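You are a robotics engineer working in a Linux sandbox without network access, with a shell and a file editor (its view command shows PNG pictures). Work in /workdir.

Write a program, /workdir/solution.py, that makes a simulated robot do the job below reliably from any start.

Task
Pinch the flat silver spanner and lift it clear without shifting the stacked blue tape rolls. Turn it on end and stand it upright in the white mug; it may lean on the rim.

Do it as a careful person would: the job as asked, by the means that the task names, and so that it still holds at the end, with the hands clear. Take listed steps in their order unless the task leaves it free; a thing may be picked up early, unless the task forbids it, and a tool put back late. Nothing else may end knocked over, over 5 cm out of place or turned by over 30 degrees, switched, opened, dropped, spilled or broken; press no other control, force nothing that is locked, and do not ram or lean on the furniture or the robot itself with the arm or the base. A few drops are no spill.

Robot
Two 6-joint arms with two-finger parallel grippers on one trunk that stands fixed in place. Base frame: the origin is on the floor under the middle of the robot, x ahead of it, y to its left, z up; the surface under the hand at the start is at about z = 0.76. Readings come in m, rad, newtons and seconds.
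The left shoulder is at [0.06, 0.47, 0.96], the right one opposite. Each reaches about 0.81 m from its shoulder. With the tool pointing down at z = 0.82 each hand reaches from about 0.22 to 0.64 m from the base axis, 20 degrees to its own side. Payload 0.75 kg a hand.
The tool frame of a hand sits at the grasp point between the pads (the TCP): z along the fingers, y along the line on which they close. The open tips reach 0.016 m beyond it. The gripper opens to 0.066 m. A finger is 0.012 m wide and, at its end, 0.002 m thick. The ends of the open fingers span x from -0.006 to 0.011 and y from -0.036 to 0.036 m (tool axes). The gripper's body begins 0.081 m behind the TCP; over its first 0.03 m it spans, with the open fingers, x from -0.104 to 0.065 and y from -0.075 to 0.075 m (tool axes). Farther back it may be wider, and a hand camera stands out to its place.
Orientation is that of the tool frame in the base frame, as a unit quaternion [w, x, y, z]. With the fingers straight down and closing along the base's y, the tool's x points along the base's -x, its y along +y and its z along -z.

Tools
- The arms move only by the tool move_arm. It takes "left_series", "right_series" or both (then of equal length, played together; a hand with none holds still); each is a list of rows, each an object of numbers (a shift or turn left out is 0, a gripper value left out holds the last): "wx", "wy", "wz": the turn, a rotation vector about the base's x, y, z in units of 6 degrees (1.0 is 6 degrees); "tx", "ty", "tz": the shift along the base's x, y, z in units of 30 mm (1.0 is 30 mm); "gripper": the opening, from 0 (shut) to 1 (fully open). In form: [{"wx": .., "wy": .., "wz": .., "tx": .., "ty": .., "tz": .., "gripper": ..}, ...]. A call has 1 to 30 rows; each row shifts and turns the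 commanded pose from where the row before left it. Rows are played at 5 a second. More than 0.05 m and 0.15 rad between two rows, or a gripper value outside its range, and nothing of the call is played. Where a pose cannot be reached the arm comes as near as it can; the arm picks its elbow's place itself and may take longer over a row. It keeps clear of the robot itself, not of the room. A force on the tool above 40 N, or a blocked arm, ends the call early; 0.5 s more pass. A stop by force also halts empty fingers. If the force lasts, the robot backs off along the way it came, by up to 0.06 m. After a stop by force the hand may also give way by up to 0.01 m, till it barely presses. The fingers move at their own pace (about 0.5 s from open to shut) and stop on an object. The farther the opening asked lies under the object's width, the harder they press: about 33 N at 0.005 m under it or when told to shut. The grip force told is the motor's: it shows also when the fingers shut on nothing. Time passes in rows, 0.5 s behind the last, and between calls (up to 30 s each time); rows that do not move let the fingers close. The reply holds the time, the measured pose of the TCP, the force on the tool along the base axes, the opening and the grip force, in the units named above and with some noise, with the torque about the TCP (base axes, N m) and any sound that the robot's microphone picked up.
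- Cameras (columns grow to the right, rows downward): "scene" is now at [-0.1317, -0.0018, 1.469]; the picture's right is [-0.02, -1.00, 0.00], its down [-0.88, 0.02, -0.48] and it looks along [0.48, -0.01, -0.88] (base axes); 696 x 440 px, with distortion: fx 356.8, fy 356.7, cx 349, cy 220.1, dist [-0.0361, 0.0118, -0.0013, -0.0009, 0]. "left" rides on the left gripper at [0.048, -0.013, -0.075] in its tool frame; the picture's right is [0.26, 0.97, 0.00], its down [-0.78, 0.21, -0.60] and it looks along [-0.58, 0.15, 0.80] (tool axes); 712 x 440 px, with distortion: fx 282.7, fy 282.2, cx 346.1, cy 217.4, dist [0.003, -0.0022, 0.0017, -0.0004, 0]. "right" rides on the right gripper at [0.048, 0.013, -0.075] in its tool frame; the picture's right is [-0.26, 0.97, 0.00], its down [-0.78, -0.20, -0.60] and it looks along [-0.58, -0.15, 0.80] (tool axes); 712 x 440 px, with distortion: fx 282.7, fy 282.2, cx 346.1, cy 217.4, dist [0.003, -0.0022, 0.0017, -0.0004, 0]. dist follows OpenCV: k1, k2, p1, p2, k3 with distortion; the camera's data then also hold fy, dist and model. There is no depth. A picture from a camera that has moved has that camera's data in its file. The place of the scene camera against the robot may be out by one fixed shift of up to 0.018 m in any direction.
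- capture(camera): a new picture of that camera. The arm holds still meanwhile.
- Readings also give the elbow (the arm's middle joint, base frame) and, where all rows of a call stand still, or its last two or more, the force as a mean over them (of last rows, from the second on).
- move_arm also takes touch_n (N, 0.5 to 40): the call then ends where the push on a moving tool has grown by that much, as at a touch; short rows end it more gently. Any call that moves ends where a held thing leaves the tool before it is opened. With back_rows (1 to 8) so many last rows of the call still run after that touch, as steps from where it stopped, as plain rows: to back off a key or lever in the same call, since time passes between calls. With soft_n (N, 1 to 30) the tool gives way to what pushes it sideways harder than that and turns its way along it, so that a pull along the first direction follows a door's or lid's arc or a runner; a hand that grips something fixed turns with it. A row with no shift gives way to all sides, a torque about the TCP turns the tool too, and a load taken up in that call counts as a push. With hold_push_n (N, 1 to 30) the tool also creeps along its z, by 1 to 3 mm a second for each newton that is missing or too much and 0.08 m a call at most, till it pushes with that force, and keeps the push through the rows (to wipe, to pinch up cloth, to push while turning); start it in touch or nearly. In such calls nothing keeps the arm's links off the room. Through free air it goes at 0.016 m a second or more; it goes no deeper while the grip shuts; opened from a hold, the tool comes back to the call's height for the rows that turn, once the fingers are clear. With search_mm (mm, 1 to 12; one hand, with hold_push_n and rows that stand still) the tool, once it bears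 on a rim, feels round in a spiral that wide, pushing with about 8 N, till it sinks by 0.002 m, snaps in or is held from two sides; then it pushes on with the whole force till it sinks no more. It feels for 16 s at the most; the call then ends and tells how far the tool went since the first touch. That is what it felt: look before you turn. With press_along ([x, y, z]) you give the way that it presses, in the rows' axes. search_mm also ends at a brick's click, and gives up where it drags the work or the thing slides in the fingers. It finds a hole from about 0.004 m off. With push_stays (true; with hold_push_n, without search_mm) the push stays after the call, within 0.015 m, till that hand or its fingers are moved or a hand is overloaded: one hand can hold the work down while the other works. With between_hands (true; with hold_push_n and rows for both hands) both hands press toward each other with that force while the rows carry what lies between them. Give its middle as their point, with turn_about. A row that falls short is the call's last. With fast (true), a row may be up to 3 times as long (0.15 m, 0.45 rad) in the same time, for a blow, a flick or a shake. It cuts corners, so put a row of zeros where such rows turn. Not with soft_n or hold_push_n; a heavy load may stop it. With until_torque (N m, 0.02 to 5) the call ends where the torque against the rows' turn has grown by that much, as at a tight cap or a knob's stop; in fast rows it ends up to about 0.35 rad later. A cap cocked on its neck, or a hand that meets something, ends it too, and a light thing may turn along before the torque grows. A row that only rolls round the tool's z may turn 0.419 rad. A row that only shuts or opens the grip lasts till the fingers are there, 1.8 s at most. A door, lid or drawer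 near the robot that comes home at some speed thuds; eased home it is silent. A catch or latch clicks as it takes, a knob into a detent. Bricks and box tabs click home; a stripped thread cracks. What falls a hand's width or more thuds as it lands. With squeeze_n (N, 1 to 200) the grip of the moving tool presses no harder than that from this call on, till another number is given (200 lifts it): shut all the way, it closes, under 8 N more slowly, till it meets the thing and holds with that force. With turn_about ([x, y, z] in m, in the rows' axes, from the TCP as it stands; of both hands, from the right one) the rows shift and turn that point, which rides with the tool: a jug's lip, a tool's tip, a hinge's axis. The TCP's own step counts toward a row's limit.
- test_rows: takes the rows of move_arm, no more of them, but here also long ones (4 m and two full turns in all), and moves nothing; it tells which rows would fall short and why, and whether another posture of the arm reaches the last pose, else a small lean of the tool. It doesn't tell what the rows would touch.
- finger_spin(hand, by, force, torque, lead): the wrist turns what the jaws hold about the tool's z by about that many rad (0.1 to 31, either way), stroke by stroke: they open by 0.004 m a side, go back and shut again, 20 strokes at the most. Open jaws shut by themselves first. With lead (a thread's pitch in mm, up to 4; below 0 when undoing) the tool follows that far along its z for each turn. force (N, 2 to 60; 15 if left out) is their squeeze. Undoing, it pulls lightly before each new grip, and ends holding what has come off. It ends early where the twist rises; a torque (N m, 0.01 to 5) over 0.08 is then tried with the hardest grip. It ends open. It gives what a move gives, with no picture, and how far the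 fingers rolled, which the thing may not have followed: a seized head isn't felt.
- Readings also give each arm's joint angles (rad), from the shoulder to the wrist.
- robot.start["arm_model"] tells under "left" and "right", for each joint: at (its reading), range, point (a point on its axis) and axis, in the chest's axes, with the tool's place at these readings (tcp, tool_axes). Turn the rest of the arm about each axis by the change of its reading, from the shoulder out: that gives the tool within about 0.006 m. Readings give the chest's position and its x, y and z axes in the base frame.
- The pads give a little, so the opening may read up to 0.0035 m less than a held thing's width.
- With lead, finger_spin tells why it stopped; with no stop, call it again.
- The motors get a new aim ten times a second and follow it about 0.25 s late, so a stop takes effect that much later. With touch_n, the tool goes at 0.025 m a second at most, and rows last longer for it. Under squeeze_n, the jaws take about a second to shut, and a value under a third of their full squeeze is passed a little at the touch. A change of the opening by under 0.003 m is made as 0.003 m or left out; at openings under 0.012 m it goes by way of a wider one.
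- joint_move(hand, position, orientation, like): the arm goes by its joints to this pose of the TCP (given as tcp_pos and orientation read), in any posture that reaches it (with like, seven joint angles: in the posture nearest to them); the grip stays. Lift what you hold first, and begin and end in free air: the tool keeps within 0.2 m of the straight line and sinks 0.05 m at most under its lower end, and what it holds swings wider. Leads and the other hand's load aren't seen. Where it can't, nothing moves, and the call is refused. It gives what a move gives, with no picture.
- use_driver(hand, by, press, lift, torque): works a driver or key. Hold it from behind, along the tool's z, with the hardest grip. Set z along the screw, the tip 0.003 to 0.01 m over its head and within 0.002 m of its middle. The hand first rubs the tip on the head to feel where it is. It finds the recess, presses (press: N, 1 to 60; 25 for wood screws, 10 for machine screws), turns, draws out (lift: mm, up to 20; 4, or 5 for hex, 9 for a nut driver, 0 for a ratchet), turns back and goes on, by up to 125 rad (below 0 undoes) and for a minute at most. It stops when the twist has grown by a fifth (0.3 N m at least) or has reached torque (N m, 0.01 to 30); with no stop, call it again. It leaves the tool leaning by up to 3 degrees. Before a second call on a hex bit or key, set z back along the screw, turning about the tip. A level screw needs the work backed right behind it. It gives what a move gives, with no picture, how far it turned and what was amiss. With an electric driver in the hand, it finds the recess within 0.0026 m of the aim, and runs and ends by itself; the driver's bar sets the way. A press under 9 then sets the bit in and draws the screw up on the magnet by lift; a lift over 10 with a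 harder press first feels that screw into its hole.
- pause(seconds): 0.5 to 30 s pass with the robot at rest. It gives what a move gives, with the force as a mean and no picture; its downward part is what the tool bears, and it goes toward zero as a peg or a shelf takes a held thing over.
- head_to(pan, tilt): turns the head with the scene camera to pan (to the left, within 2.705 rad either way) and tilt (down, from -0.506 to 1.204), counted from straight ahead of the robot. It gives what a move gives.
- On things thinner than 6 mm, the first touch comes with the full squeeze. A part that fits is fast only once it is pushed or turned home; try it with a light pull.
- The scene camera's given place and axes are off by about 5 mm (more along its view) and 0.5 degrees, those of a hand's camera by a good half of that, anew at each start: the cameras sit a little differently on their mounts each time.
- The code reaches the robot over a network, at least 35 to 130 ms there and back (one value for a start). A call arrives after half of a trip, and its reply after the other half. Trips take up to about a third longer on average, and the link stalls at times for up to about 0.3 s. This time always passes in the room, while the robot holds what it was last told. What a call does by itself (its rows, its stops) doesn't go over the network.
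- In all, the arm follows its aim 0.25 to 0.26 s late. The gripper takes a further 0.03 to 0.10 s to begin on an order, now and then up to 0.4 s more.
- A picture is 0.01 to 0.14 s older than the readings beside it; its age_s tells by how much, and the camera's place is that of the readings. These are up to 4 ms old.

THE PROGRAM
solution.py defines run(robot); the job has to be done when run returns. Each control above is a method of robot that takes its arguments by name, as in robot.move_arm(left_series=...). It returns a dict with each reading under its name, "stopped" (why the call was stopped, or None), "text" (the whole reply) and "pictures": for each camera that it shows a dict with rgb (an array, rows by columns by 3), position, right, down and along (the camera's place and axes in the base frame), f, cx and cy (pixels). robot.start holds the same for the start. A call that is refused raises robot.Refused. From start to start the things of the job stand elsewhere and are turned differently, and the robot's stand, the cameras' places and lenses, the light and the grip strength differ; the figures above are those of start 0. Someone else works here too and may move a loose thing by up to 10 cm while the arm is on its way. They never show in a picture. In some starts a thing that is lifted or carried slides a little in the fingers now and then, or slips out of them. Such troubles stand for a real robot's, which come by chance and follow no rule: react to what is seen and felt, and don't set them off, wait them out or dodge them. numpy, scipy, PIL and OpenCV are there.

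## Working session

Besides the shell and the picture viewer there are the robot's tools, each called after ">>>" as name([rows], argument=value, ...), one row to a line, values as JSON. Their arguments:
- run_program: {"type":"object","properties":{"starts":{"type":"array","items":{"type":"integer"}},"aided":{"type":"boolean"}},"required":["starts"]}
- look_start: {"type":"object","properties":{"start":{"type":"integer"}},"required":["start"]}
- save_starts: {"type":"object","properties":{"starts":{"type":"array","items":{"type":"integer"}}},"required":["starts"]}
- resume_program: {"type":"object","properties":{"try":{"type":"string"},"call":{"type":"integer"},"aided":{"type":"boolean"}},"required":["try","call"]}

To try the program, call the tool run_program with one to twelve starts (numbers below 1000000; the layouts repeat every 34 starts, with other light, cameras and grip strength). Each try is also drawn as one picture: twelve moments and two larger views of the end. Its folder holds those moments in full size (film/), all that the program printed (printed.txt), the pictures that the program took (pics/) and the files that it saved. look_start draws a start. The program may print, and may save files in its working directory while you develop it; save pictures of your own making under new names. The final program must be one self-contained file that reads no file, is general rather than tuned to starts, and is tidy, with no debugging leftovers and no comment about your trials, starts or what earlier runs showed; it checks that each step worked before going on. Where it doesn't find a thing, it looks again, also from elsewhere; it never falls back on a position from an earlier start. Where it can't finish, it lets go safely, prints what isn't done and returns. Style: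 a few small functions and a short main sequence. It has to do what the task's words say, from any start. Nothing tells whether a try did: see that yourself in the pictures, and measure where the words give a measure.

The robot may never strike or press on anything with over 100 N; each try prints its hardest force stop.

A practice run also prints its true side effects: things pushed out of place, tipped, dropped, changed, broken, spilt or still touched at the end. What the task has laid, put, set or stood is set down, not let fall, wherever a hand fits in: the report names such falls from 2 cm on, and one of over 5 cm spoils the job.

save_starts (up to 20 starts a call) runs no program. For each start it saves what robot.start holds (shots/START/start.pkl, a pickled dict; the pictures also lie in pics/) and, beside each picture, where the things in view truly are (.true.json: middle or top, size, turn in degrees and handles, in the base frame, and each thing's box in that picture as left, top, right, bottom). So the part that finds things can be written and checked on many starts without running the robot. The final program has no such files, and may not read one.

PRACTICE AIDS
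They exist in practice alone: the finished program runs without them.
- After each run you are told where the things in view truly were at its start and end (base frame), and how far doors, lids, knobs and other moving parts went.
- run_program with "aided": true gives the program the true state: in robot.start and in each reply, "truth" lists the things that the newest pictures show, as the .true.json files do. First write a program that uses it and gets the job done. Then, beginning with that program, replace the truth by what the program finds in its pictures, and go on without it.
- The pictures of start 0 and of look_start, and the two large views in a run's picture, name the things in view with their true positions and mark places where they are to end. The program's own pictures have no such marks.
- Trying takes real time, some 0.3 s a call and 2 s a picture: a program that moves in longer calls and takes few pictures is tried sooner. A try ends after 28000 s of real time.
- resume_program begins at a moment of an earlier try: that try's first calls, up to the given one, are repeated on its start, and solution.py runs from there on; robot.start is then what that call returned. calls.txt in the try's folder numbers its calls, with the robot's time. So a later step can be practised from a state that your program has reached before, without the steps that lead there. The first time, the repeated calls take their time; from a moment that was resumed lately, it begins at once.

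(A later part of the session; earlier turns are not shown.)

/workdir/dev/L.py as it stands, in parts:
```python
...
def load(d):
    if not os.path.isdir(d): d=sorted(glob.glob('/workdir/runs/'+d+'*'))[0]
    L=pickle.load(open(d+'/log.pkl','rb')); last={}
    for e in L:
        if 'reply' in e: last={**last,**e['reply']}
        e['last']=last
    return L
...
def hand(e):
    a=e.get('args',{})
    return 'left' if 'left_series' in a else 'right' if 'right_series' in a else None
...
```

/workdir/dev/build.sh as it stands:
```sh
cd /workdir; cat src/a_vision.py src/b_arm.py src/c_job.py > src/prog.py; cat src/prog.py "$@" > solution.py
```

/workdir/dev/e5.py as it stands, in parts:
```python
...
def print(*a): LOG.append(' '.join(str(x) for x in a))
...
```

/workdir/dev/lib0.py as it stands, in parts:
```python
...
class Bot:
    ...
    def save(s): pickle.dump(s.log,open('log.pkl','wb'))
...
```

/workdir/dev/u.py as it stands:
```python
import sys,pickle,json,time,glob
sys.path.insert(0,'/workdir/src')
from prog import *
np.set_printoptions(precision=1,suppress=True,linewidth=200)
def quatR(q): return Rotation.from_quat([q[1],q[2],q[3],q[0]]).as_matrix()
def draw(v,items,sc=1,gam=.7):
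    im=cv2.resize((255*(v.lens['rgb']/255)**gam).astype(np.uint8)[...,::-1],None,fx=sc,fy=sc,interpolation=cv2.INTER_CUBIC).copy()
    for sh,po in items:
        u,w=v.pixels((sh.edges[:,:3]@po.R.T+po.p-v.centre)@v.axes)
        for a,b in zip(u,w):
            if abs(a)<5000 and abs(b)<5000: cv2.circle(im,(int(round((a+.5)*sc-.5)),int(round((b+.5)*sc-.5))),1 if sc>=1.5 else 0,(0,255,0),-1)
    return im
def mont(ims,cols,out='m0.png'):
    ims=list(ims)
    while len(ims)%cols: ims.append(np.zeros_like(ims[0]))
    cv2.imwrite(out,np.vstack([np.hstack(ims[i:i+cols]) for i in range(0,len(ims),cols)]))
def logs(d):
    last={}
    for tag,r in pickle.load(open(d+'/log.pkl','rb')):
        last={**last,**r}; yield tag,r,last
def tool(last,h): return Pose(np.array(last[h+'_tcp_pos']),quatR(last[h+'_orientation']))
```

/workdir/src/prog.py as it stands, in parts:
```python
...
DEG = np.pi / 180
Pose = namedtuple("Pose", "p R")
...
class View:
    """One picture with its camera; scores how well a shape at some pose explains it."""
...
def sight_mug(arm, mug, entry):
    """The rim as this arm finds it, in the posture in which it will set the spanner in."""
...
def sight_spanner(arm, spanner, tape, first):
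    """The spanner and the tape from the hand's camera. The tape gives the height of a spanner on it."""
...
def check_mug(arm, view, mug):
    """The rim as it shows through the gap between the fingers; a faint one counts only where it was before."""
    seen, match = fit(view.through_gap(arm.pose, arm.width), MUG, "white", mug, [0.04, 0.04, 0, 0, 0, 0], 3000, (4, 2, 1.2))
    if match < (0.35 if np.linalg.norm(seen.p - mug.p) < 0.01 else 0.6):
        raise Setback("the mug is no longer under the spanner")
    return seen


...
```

```bash
cd /workdir && ls runs/029_start109 runs/029_start109/pics | head -50; cd dev; cat L.py; OMP_NUM_THREADS=1 python3 L.py 029_start109 2>&1 | cut -c1-160 | sed -n 1,75p
```

```text
runs/029_start109:
calls.txt
film
film.png
log.pkl
pics
printed.txt
solution.py

runs/029_start109/pics:
000_left.json
000_left.png
000_right.json
000_right.png
000_scene.json
000_scene.png
007_scene.json
007_scene.png
012_left.json
012_left.png
021_left.json
021_left.png
025_left.json
025_left.png
027_left.json
027_left.png
029_left.json
029_left.png
032_left.json
032_left.png
038_left.json
038_left.png
042_left.json
042_left.png
054_left.json
054_left.png
057_left.json
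057_left.png
061_left.json
061_left.png
082_scene.json
082_scene.png
"""log helpers + text summary:  python3 dev/L.py RUN [from] [to]"""
from u import *
import os
def load(d):
    if not os.path.isdir(d): d=sorted(glob.glob('/workdir/runs/'+d+'*'))[0]
    L=pickle.load(open(d+'/log.pkl','rb')); last={}
    for e in L:
        if 'reply' in e: last={**last,**e['reply']}
        e['last']=last
    return L
def true(e,name):
    for t in e['reply'].get('truth',[]):
        if name in json.dumps(t)[:80]: return t
def hand(e):
    a=e.get('args',{})
    return 'left' if 'left_series' in a else 'right' if 'right_series' in a else None
if __name__=='__main__':
    L=load(sys.argv[1]); a=int(sys.argv[2]) if len(sys.argv)>2 else 0; b=int(sys.argv[3]) if len(sys.argv)>3 else 9999
    h='left'
    for i,e in enumerate(L):
        h=hand(e) or h
        if not a<=i<=b: continue
        who='/'.join(e['who'].split('/')[-2:])
        if e['kind']=='move_arm':
            T=tool(e['last'],h); r=e['reply']
            print(i,'%.0fs'%r['time'],'/'.join(e['who'].split('/')[-3:-1]),h[0],len(e['args'][h+'_series']),(T.p*1000).round().astype(int),'w%.1f'%(r[h+'_grip_width']*1000),'F',np.round(r[h+'_wrist_force']).astype(int),(r['stopped'] or '')[:60])
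        elif e['kind']=='fit':
            T=tool(e['last'],h); P=Pose(*e['pose']); w=within(T,P)
            print(i,'  fit',e['shape'],'q%.2f'%e['q'],(P.p*1000).round().astype(int),'tool',w.p*1000,'axis',(w.R[:,0]*100).round().astype(int) if e['shape']=='SPANNER' else '')
1 2s move/step l 6 [ 336  268 1061] w66.1 F [10 -9  5] 
2 4s move/step l 6 [ 261  400 1069] w66.1 F [ 9 -5  4] 
3 4s move/step l 1 [ 259  403 1060] w66.1 F [ 8 -4  7] 
4 6s move/step r 7 [ 264 -397 1061] w66.1 F [12  4  4] 
7   fit TAPE q0.93 [390  70 810] tool [-129.7  466.1  253. ] axis 
8   fit MUG q1.06 [ 414 -154  855] tool [-152.5  242.6  207. ] axis 
9   fit SPANNER q0.74 [391  70 812] tool [-130.7  466.4  250.9] axis [   1 -100    0]
10 11s move/step l 11 [ 427  307 1070] w66.1 F [-11   7  -6] 
11 14s move/step l 12 [ 516   90 1054] w66.1 F [-11  14  -3] 
12 17s move/step l 12 [ 424 -163  996] w66.1 F [-9 21  2] 
14   fit FINGERS q0.88 [ 424 -163  995] tool [-1.   0.   0.2] axis 
15   fit MUG q1.17 [ 403 -147  860] tool [-136.7    0.6   23.1] axis 
16 20s move/step l 9 [ 446 -123  977] w66.1 F [-5 15  1] 
17 22s move/step l 9 [453 -79 951] w66.1 F [-6 12 -2] 
18 25s move/step l 9 [445 -41 925] w66.1 F [  8 -17   0] 
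19 27s move/step l 8 [424  -3 906] w66.1 F [ 14 -27   0] 
20 29s move/step l 8 [394  23 910] w66.1 F [ 16 -26  -1] 
21 31s move/step l 8 [357  49 912] w66.1 F [ 16 -26   0] 
23   fit FINGERS q1.12 [357  49 913] tool [-0.1 -0.2 -0.7] axis 
24   fit TAPE q1.17 [386  72 811] tool [  4.7 -26.9 104.8] axis 
25   fit SPANNER q1.10 [385  74 813] tool [  3.  -26.6 103.2] axis [ 97   5 -24]
26 33s straddle/grip l 3 [356  49 912] w27.0 F [  7 -11  -2] 
27 35s move/step l 5 [386  62 888] w27.0 F [ 4 -7  4] 
29   fit TAPE q1.07 [385  73 810] tool [ 8.1  4.1 79. ] axis 
30   fit SPANNER q1.08 [384  75 812] tool [ 6.   5.  77.4] axis [ 98   2 -21]
31 36s move/step l 2 [386  67 873] w27.0 F [ 3 -4  6] 
33   fit TAPE q1.02 [385  73 810] tool [10.7  2.6 62.6] axis 
34   fit SPANNER q1.09 [384  74 812] tool [ 8.8  3.7 61. ] axis [ 97   0 -23]
35 38s move/step l 3 [382  66 840] w27.0 F [ 3 -4  5] 
37   fit TAPE q0.81 [384  72 810] tool [ 3.1 -0.7 30.5] axis 
38   fit SPANNER q1.09 [383  73 812] tool [ 1.   0.1 29. ] axis [ 97  -1 -24]
39 39s move/step l 2 [380  65 822] w27.0 F [-8 13  3] 
41   fit TAPE q0.67 [384  71 810] tool [-2.8 -2.6 13. ] axis 
42   fit SPANNER q1.05 [383  73 812] tool [-5.6 -1.6 11.7] axis [ 97   0 -25]
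43 41s feel_down/step l 1 [380  65 817] w27.0 F [-11  18   3] 
44 41s feel_down/step l 1 [381  64 814] w27.0 F [-12  18   2] 
45 42s feel_down/step l 1 [381  62 814] w27.0 F [-1  2  5] 
46 43s feel_down/step l 1 [382  61 812] w27.0 F [ 3 -3  5] 
47 44s feel_down/step l 1 [381  62 809] w27.0 F [ 2 -5  5] 
49   fit TAPE q0.58 [383  71 810] tool [-8.7 -1.5  1.8] axis 
50   fit SPANNER q1.03 [382  74 812] tool [-11.8  -0.4   0.5] axis [ 97   0 -24]
51 46s pinch_and_lift/grip l 3 [381  63 808] w10.6 F [ 13 -17   8] 
52 47s pinch_and_lift/step l 5 [376  70 838] w10.6 F [ 0  2 -9] 
54   fit SPANNER q0.58 [377  77 844] tool [-8.7 -0.6 -3.1] axis [ 97   0 -25]
55 49s move/step l 6 [373  72 938] w10.6 F [ 0  2 -9] 
56 51s move/step l 7 [358  45 937] w10.6 F [ 15 -25   2] 
57 53s move/step l 7 [343  19 930] w10.6 F [ 12 -24   0] 
58 55s move/step l 7 [340 -13 936] w10.6 F [ 10 -24  -1] 
59 57s move/step l 7 [352 -46 959] w10.6 F [-1  2  0] 
60 59s move/step l 7 [369 -85 971] w10.6 F [-8 21 -2] 
61 61s move/step l 8 [ 398 -124  979] w10.6 F [-8 21 -1] 
62 64s move/step l 8 [ 420 -163  995] w10.6 F [-10  24   0] 
64   fit SPANNER q0.49 [ 413 -157  991] tool [-7.4 -0.3 -6.1] axis [ 96   0 -27]
65   fit MUG q0.80 [ 404 -147  860] tool [-132.4   -2.2   36.9] axis 
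66 66s move/step l 6 [ 414 -152  932] w10.6 F [ 1 -4  2] 
67 67s move/step l 1 [ 410 -153  925] w10.6 F [0 1 3] 
69   fit SPANNER q0.47 [ 403 -146  924] tool [-6.  -0.5 -7.4] axis [ 96   0 -27]
70 69s move/step l 5 [ 410 -151  867] w10.6 F [-3  9  5] 
71 70s move/step l 1 [ 411 -151  868] w10.6 F [-6 15  6] 
73   fit SPANNER q0.50 [ 405 -146  869] tool [-2.6 -0.3 -7.9] axis [ 97   0 -26]
74 71s feel_down/step l 1 [ 411 -152  867] w10.6 F [-4 10  5] 
75 71s feel_down/step l 1 [ 412 -153  869] w10.6 F [ 2 -3  3] 
76 72s feel_down/step l 1 [ 411 -152  866] w10.6 F [ 1 -5  4] 
77 73s feel_down/step l 1 [ 411 -152  863] w10.6 F [ 1 -4  3] 
78 74s feel_down/step l 1 [ 411 -152  862] w10.6 F [ 1 -1  4] 
79 74s feel_down/step l 1 [ 411 -152  862] w10.6 F [ 2 -4  5] 
80 75s feel_down/step l 1 [ 411 -152  861] w10.6 F [ 1 -4  7] 
81 76s stand_in_mug/step l 1 [ 410 -152  861] w10.6 F [ 0 -1  3] 
82 77s stand_in_mug/grip l 3 [ 409 -153  861] w26.2 F [ 1 -1  3] 
83 79s move/step l 4 [ 407 -148  860] w26.6 F [  4 -11  -8] 
84 80s move/step l 4 [ 408 -153  886] w26.6 F [ 1 -3 -7] 
85 82s stand_in_mug/step l 5 [ 367 -119  974] w66.1 F [  9 -19  -4] 
86 83s move/step l 2 [ 365 -117  992] w66.1 F [ 0  1 -8] 
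87 86s move/step l 13 [ 454  106 1055] w66.1 F [ 0  1 -9] 
88 89s move/step l 12 [ 401  305 1076] w66.1 F [ 11 -10   4] 
```

```bash
cd /workdir && sh dev/build.sh && (python3 -m pyflakes solution.py || python3 -m flake8 --version || echo no linter); awk 'length>120{print FILENAME": "FNR": "length}' src/a_vision.py src/b_arm.py src/c_job.py; python3 - <<'E'
import ast,re
s=open('/workdir/solution.py').read(); t=ast.parse(s)
names=set()
for n in ast.walk(t):
    if isinstance(n,(ast.FunctionDef,ast.ClassDef)): names.add(n.name)
    if isinstance(n,ast.Name) and isinstance(n.ctx,ast.Store): names.add(n.id)
    if isinstance(n,ast.Attribute) and isinstance(n.ctx,ast.Store): names.add(n.attr)
    if isinstance(n,ast.arg): names.add(n.arg)
    if isinstance(n,ast.alias): names.add(n.asname or n.name)
print([n for n in names if len(re.findall(r'\b'+re.escape(n)+r'\b',s))<2])
for n in ast.walk(t):
    if isinstance(n,ast.FunctionDef):
        used={x.id for x in ast.walk(n) if isinstance(x,ast.Name) and isinstance(x.ctx,ast.Load)}
        un=[a.arg for a in n.args.args if a.arg not in used]+[x.id for x in ast.walk(n) if isinstance(x,ast.Name) and isinstance(x.ctx,ast.Store) and x.id not in used and x.id!='_']
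        if un: print(n.name,un)
        if n.end_lineno-n.lineno>20: print('long',n.name,n.end_lineno-n.lineno)
E
```

```text
no linter
src/a_vision.py: 72: 123
src/a_vision.py: 77: 129
src/c_job.py: 160: 123
src/c_job.py: 164: 131
src/c_job.py: 186: 124
[]
long search 24
python3.13: No module named pyflakes
python3.13: No module named flake8
```

```bash
cd /workdir/dev && ls; for f in e7.py e8.py e9.py e11.py; do echo "== $f"; cat $f; done
```

```text
L.py
V.py
b_arm_v3.py
build.sh
c_job_v1.py
c_job_v2.py
c_job_v3.py
e10.py
e11.py
e2.py
e3.py
e4.py
e5.py
e6.py
e7.py
e8.py
e9.py
hook.py
inh.py
kin.py
lib0.py
mont.py
q1.py
q10.py
q2.py
q3.py
q4.py
q5.py
q6.py
q7.py
q8.py
q9.py
t1.py
t10.py
t11.py
t12.py
t13.py
t14.py
t15.py
t16.py
t17.py
t18.py
t19.py
t2.py
t20.py
t21.py
t22.py
t23.py
t24.py
t25.py
t26.py
t27.py
t3.py
t4.py
t5.py
t6.py
t7.py
t8.py
t9.py
tagm.py
u.py
vis0.py
== e7.py

def _run(robot):
    rig = Rig(robot); rig.do("head_to", pan=-0.5, tilt=0.95)
    arm,other = rig.arms[1],rig.arms[0]; arm.park()
    for pitch in (30,20,10,0):
        h=-5*DEG; z=np.array([np.cos(h)*np.cos(pitch*DEG),np.sin(h)*np.cos(pitch*DEG),-np.sin(pitch*DEG)])
        P=Pose(np.array([.47,-.25,.92]),frame(z,UP)); print(pitch,arm.solve(P))
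        arm.travel(P,0.012)
        if pitch==10:
            other.travel(Pose(np.array([.36,.08,.90]),frame(np.array([0,-1,-.6]),UP))); other.look(); other.rise(.3)
        out=[]
        for k in range(30):
            b=arm.pose.p[2]; arm.step(-.005*UP); out.append((round((arm.pose.p[2]-TABLE)*1e3),round(rig.readings['right_wrist_force'][2])))
            if k>3 and b-arm.pose.p[2]<.001 and rig.readings['right_wrist_force'][2]>12: break
        print(out[-5:]); rig.picture('scene'); arm.step((.92-arm.pose.p[2])*UP)
== e8.py

def _run(robot):
    st=dict(robot.start)
    if 'arm_model' not in st: robot.start['arm_model']=_pk.load(open('/workdir/shots/12/start.pkl','rb'))['arm_model']
    rig=Rig(robot); arm=rig.arms[0]
    def tr(tag):
        T=robot.capture(camera='scene')['truth']; t=[t for t in T if 'spanner' in t['name']][0]
        print(tag,round(arm.pose.p[2]*1e3,1),rig.readings['left_wrist_force'],t['centre'],t['yaw'],t['tilt'],t['foot_top_z'])
    a=unit(arm.pose.R[:,2]*[1,1,0])
    arm.step(.006*a)
    for k in range(6): arm.step(-.003*UP); tr(k)
    arm.grip(.016); tr('open16'); rig.do('pause',seconds=2); tr('wait'); arm.grip(.03); tr('open30'); rig.do('pause',seconds=2); tr('wait')
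    arm.step(-.07*arm.pose.R[:,2]+.03*UP); tr('back'); rig.do('pause',seconds=5); tr('wait')
== e9.py

_S={'busy':False,'there':False}
def _before(rig,control,a,who):
    if _S['busy']: return
    _S['busy']=True
    r=rig.arms[1]
    if 'straddle' in who and not _S['there']:
        _S['there']=True
        d=np.array([np.cos(64*DEG),np.sin(64*DEG),0]); z=np.cos(36*DEG)*d-np.sin(36*DEG)*UP
        P=Pose(np.array([.325,-.27,.865]),frame(z,-UP))
        r.travel(raised(P,.1)); r.move(P,.008)
    if control=='move_arm' and who.split('/')[-3:-1] in (['stand_in_mug','step'],['stand_in_mug','grip']) or (control=='move_arm' and 'stand_in_mug/move' in who and rig.arms[0].width>.02):
        rig.picture('right')
    _S['busy']=False
_DEV['before']=_before
== e11.py

# fault injection: the first survey gets nothing from the head
_lookouts=lookouts
def lookouts(rig):
    g=_lookouts(rig)
    if not _DEV.get('blind'): _DEV['blind']=1; next(g)
    return g
```

```bash
cd /workdir/dev && cat u.py | head -30; nproc; cat > t28.py <<'E'
"""prior shifted as by a mover: how often is a wrong pose accepted?"""
from L import *
import prog
from multiprocessing import Pool
class A:
    def __init__(s,v): s.v=v
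    def look(s): return s.v
def job(d):
    L=load(d); out=[]; rng=np.random.default_rng(len(d)+int(d[-3:]))
    I=[i for i,e in enumerate(L) if e['kind']=='fit' and e['shape']=='SPANNER' and 'sight_spanner' in e['who']]
    for n,i in enumerate(I):
        if n not in (0,1,len(I)-3,len(I)-2): continue
        e=L[i]; v=View(e['pic']); v.centre=e['centre']; S=Pose(*e['pose']); T=Pose(*L[i-1]['pose'])
        for k in range(8):
            a=rng.uniform(0,2*np.pi) if k>3 else (np.pi/2*(1 if k%2 else -1)+rng.normal()*.1); r=rng.uniform(.02,.1); s=r*np.array([np.cos(a),np.sin(a),0])
            qs=[]; _s=prog.search
            def spy(*x,**y):
                o=_s(*x,**y); qs.append(o[1]); return o
            prog.search=spy
            try: S2,T2=prog.sight_spanner(A(v),Pose(S.p+s,S.R),Pose(T.p+s,T.R),n==0); err=np.linalg.norm(S2.p-S.p)
            except prog.Setback: err=-1
            prog.search=_s
            out.append((n if n<2 else n-len(I),r,a,err,*qs,L[i-1]['q'],e['q']))
    return out
R=np.array(sum(Pool(8).map(job,sorted(glob.glob('/workdir/runs/029*'))),[])); np.save('/tmp/t28.npy',R)
for n in (0,1,-3,-2):
    r=R[R[:,0]==n]; bad=r[r[:,3]>.008]
    print(n,'n',len(r),'rejected',(r[:,3]<0).sum(),'ok',((r[:,3]>=0)&(r[:,3]<=.008)).sum(),'wrong',len(bad),'true tape q min %.2f span q min %.2f'%(r[:,6].min(),r[:,7].min()))
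    for b in bad[:12]: print('    shift %.3f dir %4.0f err %.3f qtape %.2f qspan %.2f'%(b[1],b[2]/DEG,b[3],b[4],b[5]))
E
OMP_NUM_THREADS=1 timeout 550 python3 t28.py
```

```text
import sys,pickle,json,time,glob
sys.path.insert(0,'/workdir/src')
from prog import *
np.set_printoptions(precision=1,suppress=True,linewidth=200)
def quatR(q): return Rotation.from_quat([q[1],q[2],q[3],q[0]]).as_matrix()
def draw(v,items,sc=1,gam=.7):
    im=cv2.resize((255*(v.lens['rgb']/255)**gam).astype(np.uint8)[...,::-1],None,fx=sc,fy=sc,interpolation=cv2.INTER_CUBIC).copy()
    for sh,po in items:
        u,w=v.pixels((sh.edges[:,:3]@po.R.T+po.p-v.centre)@v.axes)
        for a,b in zip(u,w):
            if abs(a)<5000 and abs(b)<5000: cv2.circle(im,(int(round((a+.5)*sc-.5)),int(round((b+.5)*sc-.5))),1 if sc>=1.5 else 0,(0,255,0),-1)
    return im
def mont(ims,cols,out='m0.png'):
    ims=list(ims)
    while len(ims)%cols: ims.append(np.zeros_like(ims[0]))
    cv2.imwrite(out,np.vstack([np.hstack(ims[i:i+cols]) for i in range(0,len(ims),cols)]))
def logs(d):
    last={}
    for tag,r in pickle.load(open(d+'/log.pkl','rb')):
        last={**last,**r}; yield tag,r,last
def tool(last,h): return Pose(np.array(last[h+'_tcp_pos']),quatR(last[h+'_orientation']))
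2
0 n 80 rejected 12 ok 41 wrong 27 true tape q min 0.96 span q min 0.89
    shift 0.058 dir  -88 err 0.012 qtape 0.82 qspan 1.01
    shift 0.067 dir  -81 err 0.028 qtape 0.66 qspan 0.93
    shift 0.087 dir   94 err 0.058 qtape 0.40 qspan 0.77
    shift 0.076 dir  295 err 0.032 qtape 0.59 qspan 0.85
    shift 0.061 dir   91 err 0.018 qtape 0.79 qspan 0.85
    shift 0.081 dir  150 err 0.042 qtape 0.37 qspan 0.71
    shift 0.060 dir   87 err 0.018 qtape 0.72 qspan 1.04
    shift 0.092 dir   40 err 0.038 qtape 0.33 qspan 0.96
    shift 0.083 dir -100 err 0.045 qtape 0.39 qspan 0.70
    shift 0.067 dir  -98 err 0.010 qtape 0.69 qspan 0.75
    shift 0.072 dir   29 err 0.030 qtape 0.62 qspan 0.83
    shift 0.068 dir  -93 err 0.031 qtape 0.56 qspan 0.83
1 n 80 rejected 62 ok 1 wrong 17 true tape q min 0.85 span q min 0.91
    shift 0.024 dir  -97 err 0.011 qtape 0.62 qspan 0.99
    shift 0.022 dir   83 err 0.011 qtape 0.61 qspan 0.96
    shift 0.025 dir  106 err 0.011 qtape 0.55 qspan 1.02
    shift 0.047 dir  -82 err 0.032 qtape 0.18 qspan 0.65
    shift 0.045 dir  -82 err 0.032 qtape 0.24 qspan 0.77
    shift 0.033 dir   91 err 0.020 qtape 0.27 qspan 0.79
    shift 0.037 dir  111 err 0.021 qtape 0.26 qspan 0.69
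    shift 0.032 dir  -90 err 0.016 qtape 0.22 qspan 0.75
    shift 0.031 dir  -99 err 0.018 qtape 0.77 qspan 0.76
    shift 0.045 dir   94 err 0.032 qtape 0.31 qspan 0.84
    shift 0.026 dir  -94 err 0.013 qtape 0.81 qspan 0.87
    shift 0.042 dir  105 err 0.028 qtape 0.49 qspan 0.81
-3 n 80 rejected 60 ok 4 wrong 16 true tape q min 0.67 span q min 0.85
    shift 0.064 dir  -89 err 0.052 qtape 0.10 qspan 0.73
    shift 0.040 dir  -76 err 0.026 qtape 0.15 qspan 0.68
    shift 0.035 dir  296 err 0.019 qtape 0.23 qspan 0.82
    shift 0.026 dir   97 err 0.015 qtape 0.42 qspan 0.97
    shift 0.037 dir  -81 err 0.023 qtape 0.22 qspan 0.81
    shift 0.027 dir   84 err 0.015 qtape 0.32 qspan 0.94
    shift 0.064 dir  -91 err 0.052 qtape 0.14 qspan 0.72
    shift 0.024 dir  -91 err 0.010 qtape 0.60 qspan 0.90
    shift 0.026 dir  -92 err 0.012 qtape 0.58 qspan 0.89
    shift 0.023 dir   97 err 0.010 qtape 0.59 qspan 0.90
    shift 0.065 dir  -90 err 0.053 qtape 0.12 qspan 0.60
    shift 0.027 dir   76 err 0.015 qtape 0.29 qspan 0.64
-2 n 80 rejected 67 ok 1 wrong 12 true tape q min 0.63 span q min 0.85
    shift 0.033 dir  -80 err 0.019 qtape 0.19 qspan 0.62
    shift 0.037 dir   91 err 0.024 qtape 0.22 qspan 0.65
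    shift 0.036 dir   85 err 0.022 qtape 0.22 qspan 0.62
    shift 0.031 dir  238 err 0.013 qtape 0.32 qspan 0.83
    shift 0.022 dir   88 err 0.009 qtape 0.35 qspan 0.75
    shift 0.031 dir  248 err 0.014 qtape 0.37 qspan 0.77
    shift 0.031 dir  309 err 0.011 qtape 0.28 qspan 0.75
    shift 0.035 dir  -94 err 0.022 qtape 0.15 qspan 0.70
    shift 0.025 dir  -87 err 0.011 qtape 0.32 qspan 0.78
    shift 0.024 dir   82 err 0.011 qtape 0.36 qspan 0.89
    shift 0.038 dir  -83 err 0.023 qtape 0.22 qspan 0.65
    shift 0.029 dir   70 err 0.013 qtape 0.43 qspan 0.71
```

```bash
cd /workdir/dev && cat > q11.py <<'E'
from L import *
R=[]
for d in sorted(glob.glob('/workdir/runs/0[12]*')):
    if not os.path.exists(d+'/log.pkl'): continue
    try: L=load(d)
    except Exception as x: continue
    h='left'; prev=None
    for i,e in enumerate(L):
        h=hand(e) or h
        if e['kind']=='fit' and e['shape']=='TAPE':
            P=Pose(*e['pose'])
            if 'sight_spanner' in e['who']:
                T=tool(e['last'],h); R.append((T.p[2]-P.p[2],e['q'],np.linalg.norm(P.p-prev.p),L[i+1]['q'],d[-12:],i))
            prev=P
for lo,hi in ((.085,1),(.045,.085),(.022,.045),(.006,.022),(-1,.006)):
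    r=[x for x in R if lo<x[0]<=hi]
    print(lo,hi,len(r),'low q',[('%.2f'%x[1],x[4],x[5]) for x in sorted(r,key=lambda x:x[1])[:4]],'\n    big jump',[('%.0f'%(x[2]*1e3),x[4],x[5]) for x in sorted(r,key=lambda x:-x[2])[:3]],'\n    low span',[('%.2f'%x[3],x[4],x[5]) for x in sorted(r,key=lambda x:x[3])[:3]])
E
OMP_NUM_THREADS=1 timeout 550 python3 q11.py
```

```text
0.085 1 121 low q [('0.28', 's/015_start9', 249), ('0.77', '/028_start31', 153), ('0.80', '/028_start31', 93), ('0.80', '/022_start41', 54)] 
    big jump [('33', 's/015_start8', 13), ('30', 's/014_start5', 325), ('28', '/019_start22', 21)] 
    low span [('0.43', '/022_start41', 54), ('0.50', '/022_start41', 26), ('0.54', 's/015_start9', 249)]
0.045 0.085 121 low q [('0.75', '029_start115', 32), ('0.75', '/020_start41', 102), ('0.76', '/017_start10', 24), ('0.76', '/020_start41', 257)] 
    big jump [('25', '/027_start20', 21), ('24', '/028_start20', 21), ('22', '/022_start54', 18)] 
    low span [('0.82', '/022_start55', 24), ('0.87', '/024_start88', 23), ('0.88', '/022_start54', 18)]
0.022 0.045 192 low q [('0.59', '/028_start31', 170), ('0.62', '/020_start41', 263), ('0.63', '/020_start41', 183), ('0.63', '/028_start31', 174)] 
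    big jump [('11', 's/014_start5', 279), ('10', 's/014_start5', 330), ('9', 's/014_start5', 378)] 
    low span [('0.81', '/022_start63', 31), ('0.81', '/022_start55', 30), ('0.86', '/020_start41', 108)]
0.006 0.022 194 low q [('0.48', 's/015_start6', 231), ('0.49', 's/015_start9', 232), ('0.50', 's/015_start9', 237), ('0.50', 's/015_start9', 242)] 
    big jump [('3', 's/015_start5', 21), ('3', '/028_start31', 184), ('3', 's/015_start5', 149)] 
    low span [('0.75', '/022_start55', 38), ('0.77', 's/014_start5', 409), ('0.79', '/022_start55', 34)]
-1 0.006 126 low q [('0.37', 's/014_start5', 414), ('0.43', 's/015_start6', 240), ('0.45', '/020_start41', 278), ('0.46', 's/015_start6', 235)] 
    big jump [('11', 's/014_start5', 414), ('5', 's/014_start5', 205), ('3', 's/014_start5', 200)] 
    low span [('0.07', 's/014_start5', 414), ('0.67', '/024_start89', 49), ('0.71', '/022_start55', 45)]
```

```bash
cd /workdir/dev && cat > t29.py <<'E'
"""mug prior shifted as by a mover: how often is a wrong pose accepted?"""
from L import *
import prog
from multiprocessing import Pool
class A:
    def __init__(s,v,T,w): s.v=v; s.pose=T; s.width=w
    def look(s): return s.v
    def travel(s,*a): pass
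    def over(s,*a): pass
def job(d):
    L=load(d); out=[]; rng=np.random.default_rng(len(d)+int(d[-2:])); h='left'
    for i,e in enumerate(L):
        h=hand(e) or h
        if not(e['kind']=='fit' and e['shape']=='MUG' and ('sight_mug' in e['who'] or 'check_mug' in e['who'])): continue
        n=int('check_mug' in e['who']); v=View(e['pic']); v.centre=e['centre']; M=Pose(*e['pose']); arm=A(v,tool(e['last'],h),e['last'][h+'_grip_width'])
        for k in range(24 if n else 8):
            a=rng.uniform(0,2*np.pi); r=rng.uniform(.02,.1); s=r*np.array([np.cos(a),np.sin(a),0])
            qs=[]; _s=prog.search
            def spy(*x,**y):
                o=_s(*x,**y); qs.append(o[1]); return o
            prog.search=spy
            try: M2=prog.check_mug(arm,v,Pose(M.p+s,M.R)) if n else prog.sight_mug(arm,Pose(M.p+s,M.R),None); err=np.linalg.norm(M2.p-M.p); jump=np.linalg.norm(M2.p-M.p-s)
            except prog.Setback: err=jump=-1
            prog.search=_s
            out.append((n,r,a,err,qs[-1],e['q'],jump))
    return out
R=np.array(sum(Pool(2).map(job,sorted(glob.glob('/workdir/runs/029*')+glob.glob('/workdir/runs/024*'))),[]))
for n in (0,1):
    r=R[R[:,0]==n]; bad=r[r[:,3]>.006]
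    print(n,'n',len(r),'rejected',(r[:,3]<0).sum(),'ok',((r[:,3]>=0)&(r[:,3]<=.006)).sum(),'wrong',len(bad),'true q min %.2f'%(r[:,5].min()))
    for b in bad[np.argsort(-bad[:,3])][:14]: print('    shift %.3f dir %4.0f err %.3f q %.2f (true %.2f) jump %.3f'%(b[1],b[2]/DEG,b[3],b[4],b[5],b[6]))
E
OMP_NUM_THREADS=1 timeout 570 python3 t29.py
```

```text
0 n 120 rejected 46 ok 64 wrong 10 true q min 0.94
    shift 0.072 dir  219 err 0.030 q 0.66 (true 1.04) jump 0.074
    shift 0.061 dir  157 err 0.027 q 0.63 (true 1.04) jump 0.060
    shift 0.060 dir  258 err 0.024 q 0.71 (true 1.11) jump 0.058
    shift 0.067 dir   33 err 0.024 q 0.68 (true 1.05) jump 0.068
    shift 0.067 dir  144 err 0.014 q 0.67 (true 1.05) jump 0.065
    shift 0.054 dir   85 err 0.014 q 0.73 (true 1.05) jump 0.053
    shift 0.059 dir   68 err 0.014 q 0.88 (true 1.13) jump 0.056
    shift 0.070 dir  321 err 0.013 q 0.71 (true 1.02) jump 0.066
    shift 0.069 dir   52 err 0.011 q 0.87 (true 1.14) jump 0.066
    shift 0.062 dir  212 err 0.009 q 0.82 (true 1.06) jump 0.062
1 n 528 rejected 368 ok 160 wrong 0 true q min 0.47
```

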